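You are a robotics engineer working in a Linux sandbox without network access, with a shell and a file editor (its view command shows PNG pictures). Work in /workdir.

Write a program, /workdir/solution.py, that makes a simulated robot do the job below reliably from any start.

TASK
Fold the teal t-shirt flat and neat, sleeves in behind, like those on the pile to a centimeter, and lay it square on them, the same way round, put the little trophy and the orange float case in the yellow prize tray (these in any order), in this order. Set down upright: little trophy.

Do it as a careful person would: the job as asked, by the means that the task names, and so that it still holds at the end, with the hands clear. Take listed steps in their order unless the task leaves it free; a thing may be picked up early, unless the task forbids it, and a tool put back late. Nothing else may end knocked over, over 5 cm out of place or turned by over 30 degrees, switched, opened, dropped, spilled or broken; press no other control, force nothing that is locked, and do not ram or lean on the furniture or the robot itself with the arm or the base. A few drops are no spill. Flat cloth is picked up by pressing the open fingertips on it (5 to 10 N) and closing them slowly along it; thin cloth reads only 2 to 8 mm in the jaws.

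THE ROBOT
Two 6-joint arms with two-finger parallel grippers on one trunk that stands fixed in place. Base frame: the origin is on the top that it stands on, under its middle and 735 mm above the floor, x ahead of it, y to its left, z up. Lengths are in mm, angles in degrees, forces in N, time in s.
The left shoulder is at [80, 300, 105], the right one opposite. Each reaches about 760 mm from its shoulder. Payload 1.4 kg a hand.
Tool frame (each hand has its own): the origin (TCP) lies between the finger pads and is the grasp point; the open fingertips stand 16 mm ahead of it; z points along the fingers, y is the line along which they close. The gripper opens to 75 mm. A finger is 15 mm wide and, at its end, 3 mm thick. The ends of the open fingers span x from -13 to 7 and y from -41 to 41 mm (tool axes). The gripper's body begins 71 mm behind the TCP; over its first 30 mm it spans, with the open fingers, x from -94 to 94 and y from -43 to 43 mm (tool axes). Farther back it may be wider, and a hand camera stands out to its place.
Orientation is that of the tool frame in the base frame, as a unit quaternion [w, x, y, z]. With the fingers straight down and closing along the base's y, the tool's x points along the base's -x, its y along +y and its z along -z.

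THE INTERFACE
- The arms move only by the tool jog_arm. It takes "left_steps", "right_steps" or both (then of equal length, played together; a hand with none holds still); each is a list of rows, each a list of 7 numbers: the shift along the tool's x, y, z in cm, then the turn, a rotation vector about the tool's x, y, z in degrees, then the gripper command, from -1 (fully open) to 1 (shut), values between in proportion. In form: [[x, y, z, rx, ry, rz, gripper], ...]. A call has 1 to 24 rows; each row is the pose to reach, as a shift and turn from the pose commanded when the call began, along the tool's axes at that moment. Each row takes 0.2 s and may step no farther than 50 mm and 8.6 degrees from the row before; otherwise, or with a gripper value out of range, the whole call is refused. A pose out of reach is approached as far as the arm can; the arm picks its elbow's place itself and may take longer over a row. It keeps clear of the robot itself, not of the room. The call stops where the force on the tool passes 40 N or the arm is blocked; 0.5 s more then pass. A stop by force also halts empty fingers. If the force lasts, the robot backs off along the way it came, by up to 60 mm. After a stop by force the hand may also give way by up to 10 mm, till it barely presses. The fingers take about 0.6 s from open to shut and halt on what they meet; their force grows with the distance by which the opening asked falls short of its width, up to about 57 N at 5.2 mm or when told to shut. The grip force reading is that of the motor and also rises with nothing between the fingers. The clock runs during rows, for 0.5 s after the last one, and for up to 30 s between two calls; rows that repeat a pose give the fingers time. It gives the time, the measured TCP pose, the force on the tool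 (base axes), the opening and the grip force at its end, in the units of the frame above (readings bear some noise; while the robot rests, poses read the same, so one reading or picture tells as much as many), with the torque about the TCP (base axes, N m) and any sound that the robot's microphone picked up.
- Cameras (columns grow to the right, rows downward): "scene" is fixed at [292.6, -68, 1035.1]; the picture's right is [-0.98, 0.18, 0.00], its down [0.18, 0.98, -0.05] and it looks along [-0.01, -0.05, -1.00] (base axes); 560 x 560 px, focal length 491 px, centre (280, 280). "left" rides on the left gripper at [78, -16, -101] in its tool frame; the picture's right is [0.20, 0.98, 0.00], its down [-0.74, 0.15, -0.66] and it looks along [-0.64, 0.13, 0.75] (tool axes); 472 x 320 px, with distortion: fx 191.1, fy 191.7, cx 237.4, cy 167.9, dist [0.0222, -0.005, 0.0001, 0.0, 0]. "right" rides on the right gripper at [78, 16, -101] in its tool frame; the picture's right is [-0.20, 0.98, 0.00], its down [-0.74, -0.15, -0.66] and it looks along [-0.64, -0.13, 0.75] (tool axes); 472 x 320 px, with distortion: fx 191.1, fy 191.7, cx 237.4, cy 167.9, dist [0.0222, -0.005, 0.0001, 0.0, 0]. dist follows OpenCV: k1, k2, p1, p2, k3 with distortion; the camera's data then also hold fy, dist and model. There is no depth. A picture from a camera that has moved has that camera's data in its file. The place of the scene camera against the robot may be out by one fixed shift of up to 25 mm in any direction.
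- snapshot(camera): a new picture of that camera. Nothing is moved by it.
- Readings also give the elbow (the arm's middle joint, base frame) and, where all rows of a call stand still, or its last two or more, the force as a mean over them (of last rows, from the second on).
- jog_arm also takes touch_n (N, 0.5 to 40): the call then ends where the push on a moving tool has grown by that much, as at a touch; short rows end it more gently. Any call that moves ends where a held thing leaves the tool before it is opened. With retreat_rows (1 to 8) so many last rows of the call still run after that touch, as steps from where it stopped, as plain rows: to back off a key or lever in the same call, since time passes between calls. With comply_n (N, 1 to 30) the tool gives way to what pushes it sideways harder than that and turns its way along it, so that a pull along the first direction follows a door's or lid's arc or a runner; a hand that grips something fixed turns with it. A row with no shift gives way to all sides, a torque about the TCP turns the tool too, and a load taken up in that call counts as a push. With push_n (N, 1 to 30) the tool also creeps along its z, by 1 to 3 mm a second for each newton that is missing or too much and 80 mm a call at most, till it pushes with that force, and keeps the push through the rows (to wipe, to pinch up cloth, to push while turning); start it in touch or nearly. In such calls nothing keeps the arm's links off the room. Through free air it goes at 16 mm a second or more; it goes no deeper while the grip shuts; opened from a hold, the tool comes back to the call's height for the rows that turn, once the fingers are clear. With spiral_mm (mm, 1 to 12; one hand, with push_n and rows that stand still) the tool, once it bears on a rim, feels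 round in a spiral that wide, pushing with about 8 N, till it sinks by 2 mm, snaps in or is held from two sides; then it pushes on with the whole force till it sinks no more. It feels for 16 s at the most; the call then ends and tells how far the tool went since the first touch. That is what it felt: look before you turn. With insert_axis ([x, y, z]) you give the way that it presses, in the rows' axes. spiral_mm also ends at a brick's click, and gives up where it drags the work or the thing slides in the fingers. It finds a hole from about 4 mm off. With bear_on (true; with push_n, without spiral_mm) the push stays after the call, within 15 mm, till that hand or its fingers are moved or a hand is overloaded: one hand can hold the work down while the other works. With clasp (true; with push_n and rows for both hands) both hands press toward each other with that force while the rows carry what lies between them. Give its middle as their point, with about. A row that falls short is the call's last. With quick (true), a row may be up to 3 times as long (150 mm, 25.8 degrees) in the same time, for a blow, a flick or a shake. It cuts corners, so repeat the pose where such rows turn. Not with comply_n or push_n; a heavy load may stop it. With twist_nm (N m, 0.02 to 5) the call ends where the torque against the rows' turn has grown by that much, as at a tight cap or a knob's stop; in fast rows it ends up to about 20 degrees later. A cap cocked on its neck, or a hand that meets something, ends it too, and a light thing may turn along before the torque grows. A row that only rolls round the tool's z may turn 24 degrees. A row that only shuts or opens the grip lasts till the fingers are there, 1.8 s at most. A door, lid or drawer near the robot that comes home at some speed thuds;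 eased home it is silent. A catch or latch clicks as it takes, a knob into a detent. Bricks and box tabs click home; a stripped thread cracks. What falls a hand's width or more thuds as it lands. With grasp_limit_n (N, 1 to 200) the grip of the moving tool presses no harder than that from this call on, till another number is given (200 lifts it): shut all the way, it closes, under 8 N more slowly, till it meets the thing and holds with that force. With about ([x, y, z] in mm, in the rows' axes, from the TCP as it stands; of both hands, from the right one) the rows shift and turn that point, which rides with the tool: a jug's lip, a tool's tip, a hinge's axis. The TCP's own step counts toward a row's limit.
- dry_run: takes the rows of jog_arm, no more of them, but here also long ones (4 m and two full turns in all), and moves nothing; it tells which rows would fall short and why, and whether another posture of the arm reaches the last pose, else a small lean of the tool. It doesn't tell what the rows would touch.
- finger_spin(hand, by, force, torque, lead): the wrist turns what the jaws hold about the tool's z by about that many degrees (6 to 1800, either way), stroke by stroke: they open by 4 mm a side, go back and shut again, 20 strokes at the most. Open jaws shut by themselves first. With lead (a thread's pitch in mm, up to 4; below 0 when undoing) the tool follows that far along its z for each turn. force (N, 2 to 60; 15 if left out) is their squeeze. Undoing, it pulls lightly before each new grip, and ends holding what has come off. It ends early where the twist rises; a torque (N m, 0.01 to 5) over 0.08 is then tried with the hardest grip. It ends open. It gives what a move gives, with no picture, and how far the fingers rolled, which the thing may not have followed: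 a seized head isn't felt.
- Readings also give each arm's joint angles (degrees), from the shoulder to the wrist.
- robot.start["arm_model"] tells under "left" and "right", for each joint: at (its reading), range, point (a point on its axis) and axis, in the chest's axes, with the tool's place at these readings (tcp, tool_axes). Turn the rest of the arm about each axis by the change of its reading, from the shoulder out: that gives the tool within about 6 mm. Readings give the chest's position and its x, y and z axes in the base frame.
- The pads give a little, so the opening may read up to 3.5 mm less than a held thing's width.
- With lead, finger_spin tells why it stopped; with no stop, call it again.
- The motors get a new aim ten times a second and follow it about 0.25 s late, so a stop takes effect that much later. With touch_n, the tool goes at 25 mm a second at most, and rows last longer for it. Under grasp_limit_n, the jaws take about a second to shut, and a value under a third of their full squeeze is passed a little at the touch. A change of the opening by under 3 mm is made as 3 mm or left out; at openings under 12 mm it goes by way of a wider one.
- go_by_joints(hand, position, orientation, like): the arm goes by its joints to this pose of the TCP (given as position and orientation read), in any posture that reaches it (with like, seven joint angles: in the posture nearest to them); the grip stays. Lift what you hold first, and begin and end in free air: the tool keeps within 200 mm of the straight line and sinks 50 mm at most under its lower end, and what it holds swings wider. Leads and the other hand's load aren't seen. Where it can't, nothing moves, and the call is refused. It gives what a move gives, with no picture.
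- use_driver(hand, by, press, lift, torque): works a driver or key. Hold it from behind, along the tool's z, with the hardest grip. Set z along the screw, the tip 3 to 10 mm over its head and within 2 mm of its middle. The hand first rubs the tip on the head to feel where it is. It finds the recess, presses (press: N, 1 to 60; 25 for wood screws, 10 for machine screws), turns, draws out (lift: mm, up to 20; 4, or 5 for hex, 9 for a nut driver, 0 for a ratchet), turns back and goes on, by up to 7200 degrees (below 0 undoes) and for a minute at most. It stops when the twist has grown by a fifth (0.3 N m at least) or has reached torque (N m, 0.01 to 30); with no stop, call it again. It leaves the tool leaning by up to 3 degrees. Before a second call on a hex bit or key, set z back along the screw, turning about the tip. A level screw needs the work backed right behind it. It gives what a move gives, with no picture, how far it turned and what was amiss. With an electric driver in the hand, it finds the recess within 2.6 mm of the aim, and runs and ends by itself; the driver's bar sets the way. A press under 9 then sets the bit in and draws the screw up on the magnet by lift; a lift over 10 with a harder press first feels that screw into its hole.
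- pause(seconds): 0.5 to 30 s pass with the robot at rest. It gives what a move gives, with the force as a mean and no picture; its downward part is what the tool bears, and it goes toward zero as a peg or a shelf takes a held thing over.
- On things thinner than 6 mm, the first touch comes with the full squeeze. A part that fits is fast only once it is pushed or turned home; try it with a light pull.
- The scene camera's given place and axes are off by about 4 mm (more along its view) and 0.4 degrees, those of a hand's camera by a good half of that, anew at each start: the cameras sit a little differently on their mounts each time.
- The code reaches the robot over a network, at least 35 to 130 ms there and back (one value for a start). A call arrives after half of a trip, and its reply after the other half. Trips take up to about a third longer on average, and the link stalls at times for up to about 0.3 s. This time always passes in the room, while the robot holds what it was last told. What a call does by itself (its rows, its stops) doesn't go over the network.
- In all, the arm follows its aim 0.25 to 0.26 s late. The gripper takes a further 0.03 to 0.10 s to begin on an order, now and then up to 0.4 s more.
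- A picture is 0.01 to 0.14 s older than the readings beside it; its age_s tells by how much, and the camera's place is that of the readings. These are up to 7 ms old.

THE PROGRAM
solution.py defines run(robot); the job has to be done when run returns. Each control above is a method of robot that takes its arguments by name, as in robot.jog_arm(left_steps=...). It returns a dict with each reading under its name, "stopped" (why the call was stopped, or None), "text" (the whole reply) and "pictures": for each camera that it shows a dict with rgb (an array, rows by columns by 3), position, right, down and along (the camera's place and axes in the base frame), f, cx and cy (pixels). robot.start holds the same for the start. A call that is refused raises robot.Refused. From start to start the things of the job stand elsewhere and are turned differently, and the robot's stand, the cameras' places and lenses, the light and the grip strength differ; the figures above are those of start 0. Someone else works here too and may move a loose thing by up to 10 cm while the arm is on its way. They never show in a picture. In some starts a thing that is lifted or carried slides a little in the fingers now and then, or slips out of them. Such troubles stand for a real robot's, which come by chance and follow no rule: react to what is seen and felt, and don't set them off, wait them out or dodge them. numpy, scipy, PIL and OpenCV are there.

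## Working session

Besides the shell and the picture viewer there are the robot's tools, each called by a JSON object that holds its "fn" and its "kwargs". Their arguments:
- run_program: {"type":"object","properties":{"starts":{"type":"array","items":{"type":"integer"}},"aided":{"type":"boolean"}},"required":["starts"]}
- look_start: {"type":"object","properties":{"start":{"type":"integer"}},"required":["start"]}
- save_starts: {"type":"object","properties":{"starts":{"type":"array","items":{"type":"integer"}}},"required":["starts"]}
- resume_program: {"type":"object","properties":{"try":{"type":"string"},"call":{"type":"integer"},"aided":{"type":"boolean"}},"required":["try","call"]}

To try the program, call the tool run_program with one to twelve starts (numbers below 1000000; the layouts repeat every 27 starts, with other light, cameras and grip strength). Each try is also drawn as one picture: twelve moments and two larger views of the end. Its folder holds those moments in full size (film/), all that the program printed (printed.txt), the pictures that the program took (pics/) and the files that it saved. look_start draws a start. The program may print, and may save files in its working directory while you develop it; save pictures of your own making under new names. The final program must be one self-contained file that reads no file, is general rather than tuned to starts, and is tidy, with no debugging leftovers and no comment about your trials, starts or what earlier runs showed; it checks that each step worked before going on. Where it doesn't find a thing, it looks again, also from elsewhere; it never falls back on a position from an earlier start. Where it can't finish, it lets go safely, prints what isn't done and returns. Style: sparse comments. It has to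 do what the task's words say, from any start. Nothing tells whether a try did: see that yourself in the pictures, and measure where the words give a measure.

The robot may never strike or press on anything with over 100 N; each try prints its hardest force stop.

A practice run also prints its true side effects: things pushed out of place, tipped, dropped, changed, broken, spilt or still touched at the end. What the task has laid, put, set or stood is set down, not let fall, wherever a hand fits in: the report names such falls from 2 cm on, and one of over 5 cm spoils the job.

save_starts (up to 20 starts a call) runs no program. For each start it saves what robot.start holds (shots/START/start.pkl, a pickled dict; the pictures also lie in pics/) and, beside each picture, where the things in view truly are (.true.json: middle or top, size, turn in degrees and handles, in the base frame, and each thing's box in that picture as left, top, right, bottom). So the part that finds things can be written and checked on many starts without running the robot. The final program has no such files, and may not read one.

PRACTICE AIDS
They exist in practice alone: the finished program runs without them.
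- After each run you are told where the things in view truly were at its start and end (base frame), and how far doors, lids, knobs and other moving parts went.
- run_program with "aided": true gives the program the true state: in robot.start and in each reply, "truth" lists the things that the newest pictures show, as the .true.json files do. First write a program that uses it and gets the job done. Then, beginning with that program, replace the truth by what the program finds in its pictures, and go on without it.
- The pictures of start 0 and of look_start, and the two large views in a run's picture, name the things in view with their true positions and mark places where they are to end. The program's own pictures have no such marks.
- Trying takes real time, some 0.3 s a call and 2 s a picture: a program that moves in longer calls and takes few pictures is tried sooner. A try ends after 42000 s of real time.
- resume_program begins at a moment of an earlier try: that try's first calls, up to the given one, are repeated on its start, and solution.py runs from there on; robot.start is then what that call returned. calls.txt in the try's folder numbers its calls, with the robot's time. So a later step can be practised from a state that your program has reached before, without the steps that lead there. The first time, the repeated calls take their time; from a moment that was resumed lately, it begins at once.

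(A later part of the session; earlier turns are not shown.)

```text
truly, at the start (base frame, mm): teal t-shirt middle [356.0, -60.0, 2.0], its own corners (two of the hem, then the upper outer ends) [[587.0, 107.0, 2.0], [587.0, -226.0, 2.0], [241.0, -312.0, 3.0], [241.0, 192.0, 3.0]], the middle of its top edge [153.0, -60.0, 2.0], 100% lying open; little trophy middle [422.0, -282.0, 26.0], turned 106.0 degrees; derby tray top [270.0, -409.0, 4.0], turned 95.0 degrees; orange float case middle [503.0, -276.0, 11.0], turned 30.0 degrees; folded teal t-shirt middle [287.0, 323.0, 31.0], turned 89.0 degrees; folded teal t-shirt middle [289.0, 322.0, 10.0], turned 86.0 degrees; yellow prize tray middle [270.0, -409.0, 14.0], turned 95.0 degrees; spoon case middle [392.0, 507.0, 8.0], turned 82.0 degrees; sinker tin middle [302.0, 505.0, 8.0], turned 90.0 degrees; jig case middle [482.0, 510.0, 8.0], turned 96.0 degrees; flat box left side middle [399.0, 591.0, 2.0], turned to 0.0 degrees (shut 90.0, open 0.0); flat box left back ear middle [305.0, 591.0, 2.0], turned to 0.0 degrees (shut 90.0, open 0.0); flat box left front ear middle [495.0, 591.0, 2.0], turned to -0.0 degrees (shut 90.0, open 0.0); flat box middle [399.0, 705.0, 2.0], turned 90.0 degrees; flat box front wall middle [493.0, 705.0, 2.0], turned to -0.0 degrees (shut 90.0, open 0.0); flat box wall top middle [519.0, 705.0, 2.0], turned to -0.0 degrees (shut 90.0, open 0.0)
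truly, at the end (base frame, mm): teal t-shirt middle [297.0, 312.0, 55.0], its own corners (two of the hem, then the upper outer ends) [[219.0, 308.0, 52.0], [221.0, 326.0, 55.0], [274.0, 276.0, 59.0], [275.0, 347.0, 55.0]], the middle of its top edge [182.0, 320.0, 43.0], 27% lying open; little trophy middle [422.0, -282.0, 26.0], turned 106.0 degrees; derby tray top [270.0, -409.0, 4.0], turned 95.0 degrees; orange float case middle [291.0, -397.0, 15.0], turned 6.0 degrees; yellow prize tray middle [270.0, -409.0, 14.0], turned 95.0 degrees; sinker tin middle [302.0, 505.0, 8.0], turned 90.0 degrees; folded teal t-shirt middle [287.0, 324.0, 31.0], turned 89.0 degrees; flat box left back ear middle [305.0, 591.0, 2.0], turned to 0.0 degrees (shut 90.0, open 0.0); folded teal t-shirt middle [289.0, 322.0, 10.0], turned 86.0 degrees; spoon case middle [392.0, 507.0, 8.0], turned 82.0 degrees; flat box left side middle [399.0, 591.0, 2.0], turned to 0.0 degrees (shut 90.0, open 0.0); flat box back wall middle [304.0, 705.0, 2.0], turned to -0.0 degrees (shut 90.0, open 0.0); jig case middle [482.0, 510.0, 8.0], turned 96.0 degrees; flat box middle [399.0, 705.0, 2.0], turned 90.0 degrees; flat box left front ear middle [495.0, 591.0, 2.0], turned to -0.0 degrees (shut 90.0, open 0.0); flat box front wall middle [493.0, 705.0, 2.0], turned to -0.0 degrees (shut 90.0, open 0.0)
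truly, parts that move: flat box left side turns from 90 (shut) to 0 (open) degrees: 0 at the start, 0 to 0 on the way, 0 at the end; flat box left back ear turns from 90 (shut) to 0 (open) degrees: 0 at the start, 0 to 0 on the way, 0 at the end; flat box left front ear turns from 90 (shut) to 0 (open) degrees: -0 at the start, -0 to -0 on the way, -0 at the end; flat box front wall turns from 90 (shut) to 0 (open) degrees: -0 at the start, -0 to -0 on the way, -0 at the end; flat box wall top turns from 90 (shut) to 0 (open) degrees: -0 at the start, -0 to -0 on the way, -0 at the end; flat box left lid wing turns from 90 (shut) to 0 (open) degrees: 0 at the start, 0 to 0 on the way, 0 at the end; flat box lid flap turns from 90 (shut) to 0 (open) degrees: 0 at the start, 0 to 0 on the way, 0 at the end; flat box lid turns from 90 (shut) to 0 (open) degrees: -0 at the start, -0 to -0 on the way, -0 at the end
Not done, the prize tray: not seen standing in the tray: little trophy

start 259: the program ran to its end; ended at 491 s after 433 calls; force stops 0; side effects: none; picture: runs/063_start259/film.png
truly, at the start (base frame, mm): teal t-shirt middle [356.0, -60.0, 2.0], its own corners (two of the hem, then the upper outer ends) [[587.0, 107.0, 2.0], [587.0, -226.0, 2.0], [241.0, -312.0, 3.0], [241.0, 192.0, 3.0]], the middle of its top edge [153.0, -60.0, 2.0], 100% lying open; little trophy middle [422.0, -282.0, 26.0], turned 106.0 degrees; derby tray top [270.0, -409.0, 4.0], turned 95.0 degrees; orange float case middle [503.0, -276.0, 11.0], turned 30.0 degrees; folded teal t-shirt middle [287.0, 323.0, 31.0], turned 89.0 degrees; folded teal t-shirt middle [289.0, 322.0, 10.0], turned 86.0 degrees; yellow prize tray middle [270.0, -409.0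, 14.0], turned 95.0 degrees; spoon case middle [392.0, 507.0, 8.0], turned 82.0 degrees; sinker tin middle [302.0, 505.0, 8.0], turned 90.0 degrees; jig case middle [482.0, 510.0, 8.0], turned 96.0 degrees; flat box left side middle [399.0, 591.0, 2.0], turned to 0.0 degrees (shut 90.0, open 0.0); flat box left back ear middle [305.0, 591.0, 2.0], turned to 0.0 degrees (shut 90.0, open 0.0); flat box left front ear middle [495.0, 591.0, 2.0], turned to -0.0 degrees (shut 90.0, open 0.0); flat box middle [399.0, 705.0, 2.0], turned 90.0 degrees; flat box back wall middle [304.0, 705.0, 2.0], turned to -0.0 degrees (shut 90.0, open 0.0); flat box front wall middle [493.0, 705.0, 2.0], turned to -0.0 degrees (shut 90.0, open 0.0)
truly, at the end (base frame, mm): teal t-shirt middle [301.0, 314.0, 53.0], its own corners (two of the hem, then the upper outer ends) [[225.0, 284.0, 50.0], [226.0, 346.0, 50.0], [279.0, 259.0, 51.0], [253.0, 363.0, 56.0]], the middle of its top edge [179.0, 311.0, 43.0], 29% lying open; little trophy middle [317.0, -431.0, 30.0], turned 95.0 degrees; derby tray top [270.0, -409.0, 4.0], turned 95.0 degrees; orange float case middle [254.0, -409.0, 15.0], turned 5.0 degrees; yellow prize tray middle [270.0, -409.0, 14.0], turned 95.0 degrees; sinker tin middle [302.0, 505.0, 8.0], turned 90.0 degrees; flat box left back ear middle [305.0, 591.0, 2.0], turned to 0.0 degrees (shut 90.0, open 0.0); folded teal t-shirt middle [289.0, 322.0, 10.0], turned 86.0 degrees; spoon case middle [392.0, 507.0, 8.0], turned 82.0 degrees; flat box left side middle [399.0, 591.0, 2.0], turned to 0.0 degrees (shut 90.0, open 0.0); flat box back wall middle [304.0, 705.0, 2.0], turned to -0.0 degrees (shut 90.0, open 0.0); jig case middle [482.0, 510.0, 8.0], turned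 96.0 degrees; flat box middle [399.0, 705.0, 2.0], turned 90.0 degrees; flat box left front ear middle [495.0, 591.0, 2.0], turned to -0.0 degrees (shut 90.0, open 0.0); flat box front wall middle [493.0, 705.0, 2.0], turned to -0.0 degrees (shut 90.0, open 0.0)
truly, parts that move: flat box left side turns from 90 (shut) to 0 (open) degrees: 0 at the start, 0 to 0 on the way, 0 at the end; flat box left back ear turns from 90 (shut) to 0 (open) degrees: 0 at the start, 0 to 0 on the way, 0 at the end; flat box left front ear turns from 90 (shut) to 0 (open) degrees: -0 at the start, -0 to -0 on the way, -0 at the end; flat box back wall turns from 90 (shut) to 0 (open) degrees: -0 at the start, -0 to -0 on the way, -0 at the end; flat box front wall turns from 90 (shut) to 0 (open) degrees: -0 at the start, -0 to -0 on the way, -0 at the end; flat box left lid wing turns from 90 (shut) to 0 (open) degrees: 0 at the start, 0 to 0 on the way, 0 at the end; flat box lid flap turns from 90 (shut) to 0 (open) degrees: 0 at the start, 0 to 0 on the way, 0 at the end; flat box lid turns from 90 (shut) to 0 (open) degrees: -0 at the start, -0 to -0 on the way, -0 at the end

start 240: the program ran to its end; ended at 360 s after 347 calls; force stops 0; side effects: none; picture: runs/063_start240/film.png
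truly, at the start (base frame, mm): teal t-shirt middle [345.0, -10.0, 2.0], its own corners (two of the hem, then the upper outer ends) [[576.0, 157.0, 2.0], [576.0, -176.0, 2.0], [230.0, -262.0, 3.0], [230.0, 242.0, 3.0]], the middle of its top edge [142.0, -10.0, 2.0], 100% lying open; little trophy middle [467.0, -254.0, 26.0], turned 14.0 degrees; derby tray top [292.0, -375.0, 4.0], turned 90.0 degrees; orange float case middle [482.0, -381.0, 11.0], turned 121.0 degrees; folded teal t-shirt middle [367.0, 381.0, 31.0], turned 89.0 degrees; folded teal t-shirt middle [368.0, 379.0, 10.0], turned 86.0 degrees; yellow prize tray middle [292.0, -375.0, 14.0], turned 90.0 degrees; spoon case middle [392.0, 557.0, 8.0], turned 82.0 degrees; jig case middle [482.0, 560.0, 8.0], turned 96.0 degrees; flat box left side middle [399.0, 641.0, 2.0], turned to 0.0 degrees (shut 90.0, open 0.0); flat box left front ear middle [495.0, 641.0, 2.0], turned to -0.0 degrees (shut 90.0, open 0.0)
truly, at the end (base frame, mm): teal t-shirt middle [386.0, 377.0, 54.0], its own corners (two of the hem, then the upper outer ends) [[303.0, 352.0, 53.0], [306.0, 401.0, 54.0], [389.0, 357.0, 46.0], [341.0, 422.0, 59.0]], the middle of its top edge [270.0, 374.0, 43.0], 28% lying open; little trophy middle [336.0, -372.0, 30.0], turned -92.0 degrees; orange float case middle [273.0, -373.0, 15.0], turned -180.0 degrees; yellow prize tray middle [292.0, -375.0, 14.0], turned 90.0 degrees; folded teal t-shirt middle [368.0, 379.0, 10.0], turned 86.0 degrees; spoon case middle [392.0, 557.0, 8.0], turned 82.0 degrees; flat box left side middle [399.0, 641.0, 2.0], turned to 0.0 degrees (shut 90.0, open 0.0); jig case middle [482.0, 560.0, 8.0], turned 96.0 degrees; flat box middle [399.0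, 755.0, 2.0], turned 90.0 degrees; flat box left front ear middle [495.0, 641.0, 2.0], turned to -0.0 degrees (shut 90.0, open 0.0)
truly, parts that move: flat box left side turns from 90 (shut) to 0 (open) degrees: 0 at the start, 0 to 0 on the way, 0 at the end; flat box left front ear turns from 90 (shut) to 0 (open) degrees: -0 at the start, -0 to -0 on the way, -0 at the end; flat box left lid wing turns from 90 (shut) to 0 (open) degrees: 0 at the start, 0 to 0 on the way, 0 at the end; flat box lid turns from 90 (shut) to 0 (open) degrees: -0 at the start, -0 to -0 on the way, -0 at the end; flat box lid flap turns from 90 (shut) to 0 (open) degrees: 0 at the start, 0 to 0 on the way, 0 at the end; flat box left back ear turns from 90 (shut) to 0 (open) degrees: 0 at the start, 0 to 0 on the way, 0 at the end; flat box back wall turns from 90 (shut) to 0 (open) degrees: -0 at the start, -0 to -0 on the way, -0 at the end; flat box right lid wing turns from 90 (shut) to 0 (open) degrees: 0 at the start, 0 to 0 on the way, 0 at the end

start 286: the program ran to its end; ended at 357 s after 335 calls; force stops 0; side effects: none; picture: runs/063_start286/film.png
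truly, at the start (base frame, mm): teal t-shirt middle [356.0, -60.0, 2.0], its own corners (two of the hem, then the upper outer ends) [[587.0, 107.0, 2.0], [587.0, -226.0, 2.0], [241.0, -312.0, 3.0], [241.0, 192.0, 3.0]], the middle of its top edge [153.0, -60.0, 2.0], 100% lying open; little trophy middle [422.0, -282.0, 26.0], turned 106.0 degrees; derby tray top [270.0, -409.0, 4.0], turned 95.0 degrees; orange float case middle [503.0, -276.0, 11.0], turned 30.0 degrees; folded teal t-shirt middle [287.0, 323.0, 31.0], turned 89.0 degrees; folded teal t-shirt middle [289.0, 322.0, 10.0], turned 86.0 degrees; yellow prize tray middle [270.0, -409.0, 14.0], turned 95.0 degrees; spoon case middle [392.0, 507.0, 8.0], turned 82.0 degrees; sinker tin middle [302.0, 505.0, 8.0], turned 90.0 degrees; jig case middle [482.0, 510.0, 8.0], turned 96.0 degrees; flat box left side middle [399.0, 591.0, 2.0], turned to 0.0 degrees (shut 90.0, open 0.0); flat box left front ear middle [495.0, 591.0, 2.0], turned to -0.0 degrees (shut 90.0, open 0.0); flat box middle [399.0, 705.0, 2.0], turned 90.0 degrees; flat box front wall middle [493.0, 705.0, 2.0], turned to -0.0 degrees (shut 90.0, open 0.0); flat box wall top middle [519.0, 705.0, 2.0], turned to -0.0 degrees (shut 90.0, open 0.0); flat box inner wall middle [544.0, 705.0, 2.0], turned to 0.0 degrees (shut 90.0, open 0.0)
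truly, at the end (base frame, mm): teal t-shirt middle [303.0, 315.0, 55.0], its own corners (two of the hem, then the upper outer ends) [[229.0, 300.0, 50.0], [225.0, 348.0, 51.0], [287.0, 266.0, 51.0], [258.0, 362.0, 60.0]], the middle of its top edge [186.0, 312.0, 43.0], 28% lying open; little trophy middle [422.0, -282.0, 26.0], turned 106.0 degrees; derby tray top [270.0, -409.0, 4.0], turned 95.0 degrees; orange float case middle [503.0, -276.0, 11.0], turned 30.0 degrees; yellow prize tray middle [270.0, -409.0, 14.0], turned 95.0 degrees; sinker tin middle [302.0, 505.0, 8.0], turned 90.0 degrees; flat box left lid wing middle [213.0, 601.0, 2.0], turned to 0.0 degrees (shut 90.0, open 0.0); folded teal t-shirt middle [287.0, 324.0, 31.0], turned 89.0 degrees; flat box left back ear middle [305.0, 591.0, 2.0], turned to 0.0 degrees (shut 90.0, open 0.0); folded teal t-shirt middle [289.0, 322.0, 10.0], turned 86.0 degrees; spoon case middle [392.0, 507.0, 8.0], turned 82.0 degrees; box leaflet middle [3.0, 705.0, 133.0], turned 90.0 degrees; flat box lid middle [215.0, 705.0, 2.0], turned to -0.0 degrees (shut 90.0, open 0.0); flat box lid flap middle [131.0, 705.0, 2.0], turned to 0.0 degrees (shut 90.0, open 0.0); flat box left side middle [399.0, 591.0, 2.0], turned to 0.0 degrees (shut 90.0, open 0.0); flat box back wall middle [304.0, 705.0, 2.0], turned to -0.0 degrees (shut 90.0, open 0.0)
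truly, parts that move: flat box left side turns from 90 (shut) to 0 (open) degrees: 0 at the start, 0 to 0 on the way, 0 at the end; flat box left front ear turns from 90 (shut) to 0 (open) degrees: -0 at the start, -0 to -0 on the way, -0 at the end; flat box front wall turns from 90 (shut) to 0 (open) degrees: -0 at the start, -0 to -0 on the way, -0 at the end; flat box wall top turns from 90 (shut) to 0 (open) degrees: -0 at the start, -0 to -0 on the way, -0 at the end; flat box inner wall turns from 90 (shut) to 0 (open) degrees: 0 at the start, 0 to 0 on the way, 0 at the end; flat box left lid wing turns from 90 (shut) to 0 (open) degrees: 0 at the start, 0 to 0 on the way, 0 at the end; flat box lid turns from 90 (shut) to 0 (open) degrees: -0 at the start, -0 to -0 on the way, -0 at the end; flat box lid flap turns from 90 (shut) to 0 (open) degrees: 0 at the start, 0 to 0 on the way, 0 at the end
Not done, the prize tray: not seen standing in the tray: little trophy, orange float case

start 272: the program ran to its end; ended at 337 s after 330 calls; force stops 0; side effects: none; picture: runs/063_start272/film.png
truly, at the start (base frame, mm): teal t-shirt middle [380.0, -17.0, 2.0], its own corners (two of the hem, then the upper outer ends) [[616.0, 144.0, 2.0], [607.0, -189.0, 2.0], [258.0, -266.0, 3.0], [272.0, 238.0, 3.0]], the middle of its top edge [177.0, -12.0, 2.0], 100% lying open; little trophy middle [511.0, -269.0, 26.0], turned -44.0 degrees; derby tray top [361.0, -326.0, 4.0], turned 91.0 degrees; orange float case middle [493.0, -370.0, 11.0], turned -48.0 degrees; yellow prize tray middle [361.0, -326.0, 14.0], turned 91.0 degrees; folded teal t-shirt middle [340.0, 391.0, 31.0], turned 106.0 degrees; folded teal t-shirt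 middle [341.0, 382.0, 10.0], turned 103.0 degrees; spoon case middle [392.0, 557.0, 8.0], turned 82.0 degrees; sinker tin middle [302.0, 555.0, 8.0], turned 90.0 degrees; jig case middle [482.0, 560.0, 8.0], turned 96.0 degrees; flat box left side middle [399.0, 641.0, 2.0], turned to 0.0 degrees (shut 90.0, open 0.0); flat box left front ear middle [495.0, 641.0, 2.0], turned to -0.0 degrees (shut 90.0, open 0.0); flat box left lid wing middle [213.0, 651.0, 2.0], turned to 0.0 degrees (shut 90.0, open 0.0)
truly, at the end (base frame, mm): teal t-shirt middle [354.0, 387.0, 55.0], its own corners (two of the hem, then the upper outer ends) [[279.0, 355.0, 54.0], [269.0, 395.0, 52.0], [364.0, 367.0, 54.0], [314.0, 419.0, 54.0]], the middle of its top edge [242.0, 363.0, 43.0], 27% lying open; little trophy middle [337.0, -326.0, 30.0], turned -89.0 degrees; derby tray top [361.0, -326.0, 4.0], turned 91.0 degrees; orange float case middle [392.0, -327.0, 15.0], turned 1.0 degrees; sinker tin middle [302.0, 555.0, 8.0], turned 90.0 degrees; folded teal t-shirt middle [340.0, 391.0, 31.0], turned 106.0 degrees; flat box left lid wing middle [213.0, 651.0, 2.0], turned to 0.0 degrees (shut 90.0, open 0.0); folded teal t-shirt middle [341.0, 382.0, 10.0], turned 103.0 degrees; flat box left back ear middle [305.0, 641.0, 2.0], turned to 0.0 degrees (shut 90.0, open 0.0); spoon case middle [392.0, 557.0, 8.0], turned 82.0 degrees; yellow prize tray middle [361.0, -326.0, 14.0], turned 91.0 degrees; flat box left side middle [399.0, 641.0, 2.0], turned to 0.0 degrees (shut 90.0, open 0.0); box leaflet middle [3.0, 755.0, 133.0], turned 90.0 degrees; flat box lid middle [215.0, 755.0, 2.0], turned to -0.0 degrees (shut 90.0, open 0.0); flat box lid flap middle [131.0, 755.0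, 2.0], turned to 0.0 degrees (shut 90.0, open 0.0); flat box back wall middle [304.0, 755.0, 2.0], turned to -0.0 degrees (shut 90.0, open 0.0)
truly, parts that move: flat box left side turns from 90 (shut) to 0 (open) degrees: 0 at the start, 0 to 0 on the way, 0 at the end; flat box left front ear turns from 90 (shut) to 0 (open) degrees: -0 at the start, -0 to -0 on the way, -0 at the end; flat box left lid wing turns from 90 (shut) to 0 (open) degrees: 0 at the start, 0 to 0 on the way, 0 at the end; flat box lid turns from 90 (shut) to 0 (open) degrees: -0 at the start, -0 to -0 on the way, -0 at the end; flat box lid flap turns from 90 (shut) to 0 (open) degrees: 0 at the start, 0 to 0 on the way, 0 at the end; flat box left back ear turns from 90 (shut) to 0 (open) degrees: 0 at the start, 0 to 0 on the way, 0 at the end; flat box back wall turns from 90 (shut) to 0 (open) degrees: -0 at the start, -0 to -0 on the way, -0 at the end; flat box right lid wing turns from 90 (shut) to 0 (open) degrees: 0 at the start, 0 to 0 on the way, 0 at the end

start 267: the program ran to its end; ended at 363 s after 343 calls; force stops 0; side effects: none; picture: runs/063_start267/film.png
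truly, at the start (base frame, mm): teal t-shirt middle [345.0, -10.0, 2.0], its own corners (two of the hem, then the upper outer ends) [[576.0, 157.0, 2.0], [576.0, -176.0, 2.0], [230.0, -262.0, 3.0], [230.0, 242.0, 3.0]], the middle of its top edge [142.0, -10.0, 2.0], 100% lying open; little trophy middle [467.0, -254.0, 26.0], turned 14.0 degrees; derby tray top [292.0, -375.0, 4.0], turned 90.0 degrees; orange float case middle [482.0, -381.0, 11.0], turned 121.0 degrees; folded teal t-shirt middle [367.0, 381.0, 31.0], turned 89.0 degrees; folded teal t-shirt middle [368.0, 379.0, 10.0], turned 86.0 degrees; yellow prize tray middle [292.0, -375.0, 14.0], turned 90.0 degrees; spoon case middle [392.0, 557.0, 8.0], turned 82.0 degrees; jig case middle [482.0, 560.0, 8.0], turned 96.0 degrees; flat box left side middle [399.0, 641.0, 2.0], turned to 0.0 degrees (shut 90.0, open 0.0); flat box left front ear middle [495.0, 641.0, 2.0], turned to -0.0 degrees (shut 90.0, open 0.0)
truly, at the end (base frame, mm): teal t-shirt middle [385.0, 379.0, 55.0], its own corners (two of the hem, then the upper outer ends) [[296.0, 338.0, 61.0], [307.0, 408.0, 53.0], [380.0, 360.0, 51.0], [339.0, 420.0, 62.0]], the middle of its top edge [284.0, 365.0, 43.0], 26% lying open; little trophy middle [336.0, -370.0, 30.0], turned 0.0 degrees; derby tray top [292.0, -375.0, 4.0], turned 90.0 degrees; orange float case middle [277.0, -373.0, 15.0], turned -180.0 degrees; yellow prize tray middle [292.0, -375.0, 14.0], turned 90.0 degrees; folded teal t-shirt middle [368.0, 379.0, 10.0], turned 86.0 degrees; spoon case middle [392.0, 557.0, 8.0], turned 82.0 degrees; flat box left side middle [399.0, 641.0, 2.0], turned to 0.0 degrees (shut 90.0, open 0.0); jig case middle [482.0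, 560.0, 8.0], turned 96.0 degrees; flat box middle [399.0, 755.0, 2.0], turned 90.0 degrees; flat box left front ear middle [495.0, 641.0, 2.0], turned to -0.0 degrees (shut 90.0, open 0.0)
truly, parts that move: flat box left side turns from 90 (shut) to 0 (open) degrees: 0 at the start, 0 to 0 on the way, 0 at the end; flat box left front ear turns from 90 (shut) to 0 (open) degrees: -0 at the start, -0 to -0 on the way, -0 at the end; flat box left lid wing turns from 90 (shut) to 0 (open) degrees: 0 at the start, 0 to 0 on the way, 0 at the end; flat box lid turns from 90 (shut) to 0 (open) degrees: -0 at the start, -0 to -0 on the way, -0 at the end; flat box lid flap turns from 90 (shut) to 0 (open) degrees: 0 at the start, 0 to 0 on the way, 0 at the end; flat box left back ear turns from 90 (shut) to 0 (open) degrees: 0 at the start, 0 to 0 on the way, 0 at the end; flat box back wall turns from 90 (shut) to 0 (open) degrees: -0 at the start, -0 to -0 on the way, -0 at the end; flat box right lid wing turns from 90 (shut) to 0 (open) degrees: 0 at the start, 0 to 0 on the way, 0 at the end

start 253: the program ran to its end; ended at 335 s after 309 calls; force stops 0; side effects: none; picture: runs/063_start253/film.png
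truly, at the start (base frame, mm): teal t-shirt middle [347.0, -18.0, 2.0], its own corners (two of the hem, then the upper outer ends) [[576.0, 152.0, 2.0], [581.0, -181.0, 2.0], [236.0, -272.0, 3.0], [229.0, 233.0, 3.0]], the middle of its top edge [144.0, -21.0, 2.0], 100% lying open; little trophy middle [541.0, -260.0, 26.0], turned 75.0 degrees; derby tray top [319.0, -345.0, 4.0], turned 103.0 degrees; orange float case middle [484.0, -341.0, 11.0], turned -83.0 degrees; folded teal t-shirt middle [346.0, 392.0, 31.0], turned 97.0 degrees; folded teal t-shirt middle [346.0, 385.0, 10.0], turned 94.0 degrees; yellow prize tray middle [319.0, -345.0, 14.0], turned 103.0 degrees; spoon case middle [392.0, 557.0, 8.0], turned 82.0 degrees; jig case middle [482.0, 560.0, 8.0], turned 96.0 degrees; flat box left side middle [399.0, 641.0, 2.0], turned to 0.0 degrees (shut 90.0, open 0.0); flat box left front ear middle [495.0, 641.0, 2.0], turned to -0.0 degrees (shut 90.0, open 0.0)
truly, at the end (base frame, mm): teal t-shirt middle [384.0, 127.0, 12.0], its own corners (two of the hem, then the upper outer ends) [[315.0, 77.0, 12.0], [307.0, 130.0, 8.0], [379.0, 92.0, 9.0], [338.0, 174.0, 15.0]], the middle of its top edge [264.0, 120.0, 2.0], 28% lying open; little trophy middle [290.0, -348.0, 30.0], turned 105.0 degrees; derby tray top [319.0, -345.0, 4.0], turned 103.0 degrees; orange float case middle [343.0, -337.0, 15.0], turned 13.0 degrees; yellow prize tray middle [319.0, -345.0, 14.0], turned 103.0 degrees
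truly, parts that move: flat box left side turns from 90 (shut) to 0 (open) degrees: 0 at the start, 0 to 0 on the way, 0 at the end; flat box left front ear turns from 90 (shut) to 0 (open) degrees: -0 at the start, -0 to -0 on the way, -0 at the end; flat box lid turns from 90 (shut) to 0 (open) degrees: -0 at the start, -0 to -0 on the way, -0 at the end; flat box lid flap turns from 90 (shut) to 0 (open) degrees: 0 at the start, 0 to 0 on the way, 0 at the end; flat box right lid wing turns from 90 (shut) to 0 (open) degrees: 0 at the start, 0 to 0 on the way, 0 at the end; flat box left back ear turns from 90 (shut) to 0 (open) degrees: 0 at the start, 0 to 0 on the way, 0 at the end; flat box back wall turns from 90 (shut) to 0 (open) degrees: -0 at the start, -0 to -0 on the way, -0 at the end; flat box left lid wing turns from 90 (shut) to 0 (open) degrees: 0 at the start, 0 to 0 on the way, 0 at the end
Not done, the t-shirt: the left edge of the folded t-shirt was not seen

start 266: the program ran to its end; ended at 329 s after 313 calls; force stops 0; side effects: none; picture: runs/063_start266/film.png
truly, at the start (base frame, mm): teal t-shirt middle [306.0, -10.0, 2.0], its own corners (two of the hem, then the upper outer ends) [[537.0, 157.0, 2.0], [537.0, -176.0, 2.0], [191.0, -262.0, 3.0], [191.0, 242.0, 3.0]], the middle of its top edge [103.0, -10.0, 2.0], 100% lying open; little trophy middle [444.0, -355.0, 26.0], turned 144.0 degrees; derby tray top [270.0, -369.0, 4.0], turned 97.0 degrees; orange float case middle [529.0, -338.0, 11.0], turned -40.0 degrees; folded teal t-shirt middle [378.0, 389.0, 31.0], turned 107.0 degrees; folded teal t-shirt middle [379.0, 382.0, 10.0], turned 104.0 degrees; yellow prize tray middle [270.0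, -369.0, 14.0], turned 97.0 degrees; spoon case middle [342.0, 557.0, 8.0], turned 82.0 degrees; jig case middle [432.0, 560.0, 8.0], turned 96.0 degrees; flat box left side middle [349.0, 641.0, 2.0], turned to 0.0 degrees (shut 90.0, open 0.0); flat box left front ear middle [445.0, 641.0, 2.0], turned to -0.0 degrees (shut 90.0, open 0.0)
truly, at the end (base frame, mm): teal t-shirt middle [395.0, 394.0, 54.0], its own corners (two of the hem, then the upper outer ends) [[333.0, 335.0, 51.0], [325.0, 387.0, 49.0], [401.0, 380.0, 46.0], [345.0, 405.0, 64.0]], the middle of its top edge [280.0, 355.0, 43.0], 29% lying open; little trophy middle [300.0, -363.0, 30.0], turned -176.0 degrees; derby tray top [270.0, -369.0, 4.0], turned 97.0 degrees; orange float case middle [247.0, -365.0, 15.0], turned 5.0 degrees; yellow prize tray middle [270.0, -369.0, 14.0], turned 97.0 degrees; spoon case middle [342.0, 557.0, 8.0], turned 82.0 degrees; flat box left side middle [349.0, 641.0, 2.0], turned to 0.0 degrees (shut 90.0, open 0.0); jig case middle [432.0, 560.0, 8.0], turned 96.0 degrees; flat box left front ear middle [445.0, 641.0, 2.0], turned to -0.0 degrees (shut 90.0, open 0.0); flat box middle [349.0, 755.0, 2.0], turned 90.0 degrees; flat box front wall middle [443.0, 755.0, 2.0], turned to -0.0 degrees (shut 90.0, open 0.0)
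truly, parts that move: flat box left side turns from 90 (shut) to 0 (open) degrees: 0 at the start, 0 to 0 on the way, 0 at the end; flat box left front ear turns from 90 (shut) to 0 (open) degrees: -0 at the start, -0 to -0 on the way, -0 at the end; flat box front wall turns from 90 (shut) to 0 (open) degrees: -0 at the start, -0 to -0 on the way, -0 at the end; flat box lid flap turns from 90 (shut) to 0 (open) degrees: 0 at the start, 0 to 0 on the way, 0 at the end; flat box left lid wing turns from 90 (shut) to 0 (open) degrees: 0 at the start, 0 to 0 on the way, 0 at the end; flat box left back ear turns from 90 (shut) to 0 (open) degrees: 0 at the start, 0 to 0 on the way, 0 at the end; flat box lid turns from 90 (shut) to 0 (open) degrees: -0 at the start, -0 to -0 on the way, -0 at the end; flat box back wall turns from 90 (shut) to 0 (open) degrees: -0 at the start, -0 to -0 on the way, -0 at the end

start 556: the program ran to its end; ended at 308 s after 302 calls; force stops 0; side effects: none; picture: runs/063_start556/film.png
truly, at the start (base frame, mm): teal t-shirt middle [356.0, -60.0, 2.0], its own corners (two of the hem, then the upper outer ends) [[587.0, 107.0, 2.0], [587.0, -226.0, 2.0], [241.0, -312.0, 3.0], [241.0, 192.0, 3.0]], the middle of its top edge [153.0, -60.0, 2.0], 100% lying open; little trophy middle [422.0, -282.0, 26.0], turned 106.0 degrees; derby tray top [270.0, -409.0, 4.0], turned 95.0 degrees; orange float case middle [503.0, -276.0, 11.0], turned 30.0 degrees; folded teal t-shirt middle [287.0, 323.0, 31.0], turned 89.0 degrees; folded teal t-shirt middle [289.0, 322.0, 10.0], turned 86.0 degrees; yellow prize tray middle [270.0, -409.0, 14.0], turned 95.0 degrees; spoon case middle [392.0, 507.0, 8.0],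 turned 82.0 degrees; sinker tin middle [302.0, 505.0, 8.0], turned 90.0 degrees; jig case middle [482.0, 510.0, 8.0], turned 96.0 degrees; flat box left side middle [399.0, 591.0, 2.0], turned to 0.0 degrees (shut 90.0, open 0.0); flat box left front ear middle [495.0, 591.0, 2.0], turned to -0.0 degrees (shut 90.0, open 0.0); flat box middle [399.0, 705.0, 2.0], turned 90.0 degrees; flat box front wall middle [493.0, 705.0, 2.0], turned to -0.0 degrees (shut 90.0, open 0.0); flat box wall top middle [519.0, 705.0, 2.0], turned to -0.0 degrees (shut 90.0, open 0.0); flat box inner wall middle [544.0, 705.0, 2.0], turned to 0.0 degrees (shut 90.0, open 0.0)
truly, at the end (base frame, mm): teal t-shirt middle [283.0, 47.0, 13.0], its own corners (two of the hem, then the upper outer ends) [[209.0, 50.0, 9.0], [210.0, 61.0, 11.0], [239.0, -15.0, 8.0], [245.0, 98.0, 13.0]], the middle of its top edge [165.0, 58.0, 2.0], 27% lying open; little trophy middle [306.0, -400.0, 30.0], turned 93.0 degrees; derby tray top [269.0, -410.0, 4.0], turned 95.0 degrees; orange float case middle [246.0, -406.0, 15.0], turned 5.0 degrees; yellow prize tray middle [269.0, -410.0, 14.0], turned 95.0 degrees
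truly, parts that move: flat box left side turns from 90 (shut) to 0 (open) degrees: 0 at the start, 0 to 0 on the way, 0 at the end; flat box left front ear turns from 90 (shut) to 0 (open) degrees: -0 at the start, -0 to -0 on the way, -0 at the end; flat box front wall turns from 90 (shut) to 0 (open) degrees: -0 at the start, -0 to -0 on the way, -0 at the end; flat box wall top turns from 90 (shut) to 0 (open) degrees: -0 at the start, -0 to -0 on the way, -0 at the end; flat box inner wall turns from 90 (shut) to 0 (open) degrees: 0 at the start, 0 to 0 on the way, 0 at the end; flat box left lid wing turns from 90 (shut) to 0 (open) degrees: 0 at the start, 0 to 0 on the way, 0 at the end; flat box left back ear turns from 90 (shut) to 0 (open) degrees: 0 at the start, 0 to 0 on the way, 0 at the end; flat box lid flap turns from 90 (shut) to 0 (open) degrees: 0 at the start, 0 to 0 on the way, 0 at the end
Not done, the t-shirt: the left edge of the folded t-shirt was not seen
```

```bash
cd /workdir; ls; wc -l dev/src/*; ls runs | tail -20
```

```text
dev
pics
runs
shots
solution.py
start0
  176 dev/src/a_kin.py
  254 dev/src/b_view.py
  249 dev/src/c_bot.py
  275 dev/src/d_find.py
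  308 dev/src/e_fold.py
  163 dev/src/f_stack.py
  265 dev/src/g_main.py
 1690 total
056_start113
056_start116
056_start119
056_start121
056_start124
056_start125
056_start131
056_start133
063_start124
063_start205
063_start212
063_start240
063_start253
063_start259
063_start266
063_start267
063_start272
063_start286
063_start556
063_start637
```

```bash
cd /workdir; cat dev/src/d_find.py
```

```text
TRAY, TROPHY, CASE = 'yellow prize tray', 'little trophy', 'orange float case'
SIZES = {TRAY: (100, 130, 28), TROPHY: (34, 34, 52), CASE: (50, 34, 22)}
LEAST_FIT = {TRAY: 0.45, TROPHY: 0.15, CASE: 0.45}
TRAY_FLOOR = 4.0


def unit(deg):
    return rot(Z, deg)[:2, 0]


def block(length, width, low, high):
    return np.array([(a * length / 2, b * width / 2, z) for a in (1, -1) for b in (1, -1) for z in (low, high)], float)


def cone(*rings):
    return np.array([[*(r * unit(deg)), z] for r, z in rings for deg in range(0, 360, 30)])


# Convex parts, each with its colour; later ones hide earlier ones.
SHAPES = {TRAY: [('yellow', np.vstack([block(100, 118, 2, 28), block(88, 130, 2, 28)]))],
          TROPHY: [('black', block(34, 34, 0, 10)), ('gold', cone((7, 11), (3, 27))), ('gold', cone((7, 27), (12, 36), (14.5, 52)))],
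          CASE: [('orange', block(50, 34, 0, 22)), ('white', block(42, 26, 22, 22))]}
# In the tray the trophy mirrors the yellow, all but the top of its base.
IN_TRAY = {TROPHY: [('grey', block(30, 30, 12, 12))] + [('any', part) for _, part in SHAPES[TROPHY][1:]], CASE: SHAPES[CASE]}


def ramp(x, low, high):
    return np.clip((x - low) / (high - low), 0, 1)


def colour_votes(view, near):
    """For each colour, how much each pixel speaks for it (up to 1) or against it (down to -1)."""
    around = view.project(with_z([near[:2] + r * unit(deg) for r in (30, 50, 80, 110) for deg in range(0, 360, 10)], 0))
    seen = view.sees(around)
    shade = view.light / np.percentile(view.sample(view.light, around[seen]) if seen.sum() > 9 else view.light, 60)
    r, g, b = np.moveaxis(view.rgb / (view.light[..., None] + 10), -1, 0)
    warm, red, dark = ramp(r - b, 0.28, 0.5), ramp(r - g, 0.14, 0.28), ramp(shade, 0.75, 0.45)
    bright = ramp(shade, 1.0, 1.15)
    votes = dict(yellow=2 * warm * ramp(r - g, 0.32, 0.22) - 1 + np.maximum(dark, red) * (1 - warm * ramp(r - g, 0.32, 0.22)),
                 orange=2 * red * ramp(shade, 0.45, 0.7) * ramp(r - g, 0.65, 0.5) - 1,
                 white=(1 - np.maximum(red, warm)) * (0.3 + 0.7 * bright - 1.3 * dark) - 0.5 * np.maximum(red, warm),
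                 black=2 * dark * (1 - warm * ramp(view.light, 25, 60)) - 1,
                 gold=1.5 * np.maximum(warm, ramp(shade, 1.15, 1.35)) - 1 + 0.7 * dark * (1 - warm),
                 grey=2 * ramp(r - b, 0.48, 0.32) - 1, any=0.0)
    return {colour: (vote * view.free).astype(np.float32) for colour, vote in votes.items()}


def fit_score(looks, parts, pose, floor, halo=0.0):
    """How well the pictures agree with the parts at a pose; with `halo`, like colours all round count against it."""
    total = weight = 0.0
    for view, votes in looks:
        corners = [view.project(np.c_[placed(pose, part[:, :2]), part[:, 2] + floor]) for _, part in parts]
        low = np.clip(np.vstack(corners).min(0) - 6, 0, view.light.shape[::-1]).astype(int)
        high = np.clip(np.vstack(corners).max(0) + 7, 0, view.light.shape[::-1]).astype(int)
        if np.any(high - low < 4):
            continue
        window = np.s_[low[1]:high[1], low[0]:high[0]]
        labels = np.zeros((high - low)[::-1], np.uint8)
        for k, uv in enumerate(corners):
            cv2.fillConvexPoly(labels, cv2.convexHull(np.round((uv - low) * 16).astype(np.int32)), k + 1, shift=4)
        scale = (np.linalg.norm(view.pos - with_z(pose, 0)) / view.f[0]) if halo else view.pos[2] / view.f[0]
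        total += scale * sum(votes[colour][window][labels == k + 1].sum() for k, (colour, _) in enumerate(parts))
        if halo:
            rim = (cv2.dilate(labels, np.ones((9, 9))) > 0) & (cv2.dilate(labels, np.ones((3, 3))) == 0)
            total -= scale * halo * np.maximum(votes[parts[0][0]][window][rim], 0).sum()
            telling = np.isin(labels, [k + 1 for k, (colour, _) in enumerate(parts) if colour != 'any'])
            weight += scale * max(view.free[window][telling].sum(), 0.4 * telling.sum())
    return total / max(weight, 1) if halo else total


def climb(score, pose, steps):
    best = score(pose)
    for step in steps:
        for _ in range(12):
            tried = [pose + step * way for way in np.vstack([np.eye(3), -np.eye(3)]) * [1, 1, 2]]
            values = [score(other) for other in tried]
            if max(values) <= best:
                break
            best, pose = max(values), tried[np.argmax(values)]
    return best, pose


def locate(views, name, near, span, floor=0.0, parts=None):
    """The pose of a thing within `span` of a place, and how well it fits, up to 1."""
    parts = parts or SHAPES[name]
    looks = [(view, colour_votes(view, near)) for view in views]
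    xs, ys = (at + np.arange(-span - 60, span + 61, 2.0) for at in near[:2])
    colour, size = parts[0][0], min(SIZES[name][:2])
    tops = [view.top_view(votes[colour], xs, ys, floor + parts[0][1][:, 2].mean()) for view, votes in looks]
    hits = sum(np.maximum(top, 0) * seen for top, seen in tops)
    spots = (cv2.GaussianBlur(hits, (0, 0), size / 6) - cv2.GaussianBlur(hits, (0, 0), size / 2.5))[30:-30, 30:-30]
    peaks = np.argwhere((spots == cv2.dilate(spots, np.ones((13, 13)))) & (spots > 0.25 * spots.max()))
    found = [(-1.0, np.array(near, float))]

    def score(pose):
        return fit_score(looks, parts, pose, floor)

    steps = size / 3 * np.arange(-1.5, 2)
    for i, j in sorted(peaks + 30, key=lambda peak: -spots[tuple(peak - 30)])[:6]:
        starts = [np.array([xs[i] + dx, ys[j] + dy, yaw]) for dx in steps for dy in steps for yaw in range(0, 180, 30)]
        rough = max((climb(score, pose, [size / 8]) for pose in sorted(starts, key=score)[-6:]), key=lambda fit: fit[0])
        pose = climb(score, rough[1], [2, 1, 0.5])[1]
        # Any dark patch looks like the trophy's base, so its cup has to show as well.
        if name != TROPHY or fit_score(looks, parts[-1:], pose, floor, halo=0.01) > 0.15:
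            found.append((fit_score(looks, parts, pose, floor, halo=1.0), pose))
    fit, pose = max(found, key=lambda fit: fit[0])
    return pose, fit


def search(bot, name, scene, tray=None):
    """Finds a thing outside the tray in the scene picture, or else with the right hand's camera from several places."""
    view = scene
    for tip in ([330, -330, 170], [300, -150, 170], [280, -450, 170], [400, -420, 130], None):
        for arm in bot.arms:
            view.hide(block(140, 190, 0, 110) + [60, 270 * arm.side, 0])
        if tray is not None:
            view.hide(np.c_[placed(tray, block(90, 120, 0, 0)[:, :2]), [TRAY_FLOOR, 28] * 4])
        pose, fit = locate([view], name, np.array([400, -330, 0.0]), 300)
        log('search', name, pose, round(fit, 2), 'true', truth_of(name))  #D
        if FAKE: pose, fit = truth_of(name), 1  #D
        if fit > LEAST_FIT[name] or tip is None:
            break
        bot.travel(bot.right, tip, tool_axes(bearing(tip[:2] - bot.right.base), 15))
        view = bot.look(bot.right)
    if view is not scene:
        bot.park(bot.right)
    return pose if fit > LEAST_FIT[name] else None


def in_tray(views, tray, names):
    """The poses of those of the things that stand in the tray; the first picture is a close one."""
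    found = {}
    places = placed(tray, [(u, v) for u in range(-30, 31, 6) for v in range(-48, 49, 6)])
    for view in views:
        view.keep_only(with_z(placed(tray, block(96, 126, 0, 0)[:, :2]), 28))
    for name, count, least in ((CASE, 2, 0.35), (TROPHY, 1, 0.15)):
        if name not in names:
            continue
        looks = [(view, colour_votes(view, tray)) for view in views[:count]]

        def score(pose):
            inside = np.all(np.abs(local(tray, pose)) < np.array(SIZES[TRAY][:2]) / 2 - 14)
            return fit_score(looks, IN_TRAY[name], pose, TRAY_FLOOR, halo=0.3) if inside else -1.0

        poses = [np.r_[xy, yaw] for xy in places for yaw in range(0, 180 if name == CASE else 90, 22)
                 if clearance(xy[None], [(pose, SIZES[other]) for other, pose in found.items()]) > 9]
        fit, pose = max((climb(score, pose, [3, 2, 1]) for pose in sorted(poses, key=score)[-8:]), key=lambda fit: fit[0])
        log('in tray', name, local(tray, pose), round(fit, 2), 'true', local(tray, truth_of(name)))  #D
        if fit > least:
            found[name] = pose
            for _, part in SHAPES[name]:
                views[0].hide(np.c_[placed(pose, part[:, :2]), part[:, 2] + TRAY_FLOOR])
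    return found


def look_into_tray(bot, tray, names):
    arm = bot.right
    heading = bearing(tray[:2] - arm.base)
    tip = with_z(arm.base + max(arm.distance(tray) + 10, 200) * unit(heading), 100)
    bot.travel(arm, tip, tool_axes(heading))
    bot.move({arm: [arm.aim.but(gap=72)] * 2})
    view = bot.look(arm)
    keep(view, 'r_into')  #D
    bot.park(arm)
    seen, fit = locate([view], TRAY, tray, 40)
    log('into', seen, round(fit, 2))  #D
    if FAKE: fit = 1  #D
    return in_tray([view, bot.scene()], seen if fit > LEAST_FIT[TRAY] else tray, names) if fit > 0.25 else None


def survey(bot, handled=()):
    """The poses of the tray and its two things, and the names of those that stand in it."""
    for _ in range(3):
        scene = bot.scene()
        keep(scene, 'S_survey')  #D
        tray = search(bot, TRAY, scene)
        inside = look_into_tray(bot, tray, handled) if handled and tray is not None else {}
        if inside is not None:
            break
    else:
        raise Trouble('the inside of the tray was not seen')
    found = {name: inside[name] if name in inside else search(bot, name, scene, tray) for name in (TROPHY, CASE)}
    return {name: pose for name, pose in {TRAY: tray, **found}.items() if pose is not None}, set(inside)


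def clearance(points, boxes):
    """The least gap between the points and the upright boxes (pose, size); below zero where they overlap."""
    gaps = [np.inf]
    for pose, size in boxes:
        beyond = np.abs(local(pose, points)) - np.array(size[:2]) / 2
        if np.shape(points)[-1] == 3:
            beyond = np.c_[beyond, points[:, 2] - size[2]]
        gaps.append((np.linalg.norm(np.maximum(beyond, 0), axis=-1) + np.minimum(beyond.max(-1), 0)).min())
    return min(gaps)


# The outline of a t-shirt of the pile, with its collar toward -u.
PACKET = np.array([(-99.5, 0), (-101, 20), (-105, 35), (-110, 50), (-99, 62), (-90, 89), (-78, 92.5), (90, 91), (108, 76), (112.5, 20)])
PACKET = np.vstack([PACKET, PACKET[:0:-1] * [1, -1]])
PILE_SIZE = np.array([224.0, 186.0, 42.0])
# Where the fingertips go over a folded t-shirt, and which way the camera looks: on the table, and on top of the pile.
EDGE_LOOKS, TOP_LOOKS = ((30, -45, 90), (-70, 0, 0), (30, 45, -90)), ((-60, 0, 0), (0, 30, 90), (0, -30, -90))


def packet_views(bot, pose, top, looks=EDGE_LOOKS, gap=72):
    """Pictures from above a folded t-shirt whose top is that high."""
    arm, views = bot.left, []
    for u, v, heading in looks:
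        tip = with_z(placed(pose, [u, v]), max(top + 80, 115))
        outward = bearing(tip[:2] - arm.base)
        bot.travel(arm, tip, tool_axes(outward, 0, np.clip(wrapped(pose[2] + heading - outward), -100, 100)))
        if abs(arm.aim.gap - gap) > 3:
            bot.move({arm: [arm.aim.but(gap=gap)] * 2})
        views.append(bot.look(arm))
        keep(views[-1], 'l_packet')  #D
    bot.park(arm)
    return views


def spot_packet(views, guess, z, span, turned):
    grid = np.arange(-span, span + 1, 4.0)
    return match_outline(views, PACKET, z, guess[2] + np.arange(-turned, turned + 1, 3), guess[0] + grid, guess[1] + grid)


def fit_pile(bot, pile):
    """The pose of the pile's top t-shirt from close by; None if it isn't near there."""
    for _ in range(3):
        views = packet_views(bot, pile, PILE_SIZE[2])
        if FAKE: return true_pile()  #D
        rough = spot_packet(views, pile, 27, 112, 30)[1]
        seen, fitting = fit_pose(views, rough, *edge_points(PACKET, 5), (8, 27), (24, 14, 10))
        log('pile', seen, fitting.mean(), 'true', true_pile())  #D
        moved, pile = np.linalg.norm(seen[:2] - pile[:2]), seen
        if fitting.mean() > 0.45 and moved < 30:
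            return pile
    return None


def find_pile(bot, shirt):
    views = []
    for tip in ([230, 350, 175], [330, 440, 150], [350, 290, 150], [200, 440, 175]):
        bot.travel(bot.left, tip, tool_axes(bearing(tip[:2] - bot.left.base), 10))
        views.append(bot.look(bot.left))
        keep(views[-1], 'l_first')  #D
        for part in (OUTLINE[:, 0] < 190, np.abs(OUTLINE[:, 1]) < 170):
            views[-1].hide(with_z(placed(shirt, OUTLINE[part]), CLOTH_Z))
        score, pile = spot_packet(views, np.array([400, 400, 0]), 27, 300, 36)
        log('pile?', pile, score / len(views))  #D
        if FAKE: return true_pile()  #D
        pile = fit_pile(bot, pile) if len(views) > 1 and score > 0.8 else None
        if pile is not None:
            return pile
    raise Trouble('the pile of t-shirts was not found')


def slope(at, edge):
    seen = np.isfinite(edge)
    return theilslopes(edge[seen], at[seen])[0]


def measure_packet(views, pose, z):
    """The pose of the box round a folded t-shirt, and its length and width; NaN for a length that isn't seen."""
    us, vs = np.arange(-75, 96, 5.0), np.arange(-70, 71, 4.0)
    for reach in (24, 18):
        left, right = (side_line(views, pose, us, v, z, reach) for v in (95, -95))
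        fold, collar = end_line(views, pose, 112, vs, 1, z, reach), end_line(views, pose, -104, vs, -1, z, reach)
        if min(np.isfinite(edge).sum() for edge in (left, right, collar)) < 8:
            raise Trouble('the edges of the folded t-shirt were not seen')
        low = np.array([np.nanpercentile(collar, 3), np.nanpercentile(right, 15)])
        size = np.array([np.nanpercentile(fold, 85) if np.isfinite(fold).sum() > 7 else np.nan, np.nanpercentile(left, 85)]) - low
        pose = np.r_[placed(pose, low + np.where(np.isnan(size), PILE_SIZE[:2], size) / 2),
                     pose[2] + np.degrees(slope(us, left) + slope(us, right)) / 2]
    return pose, size
```

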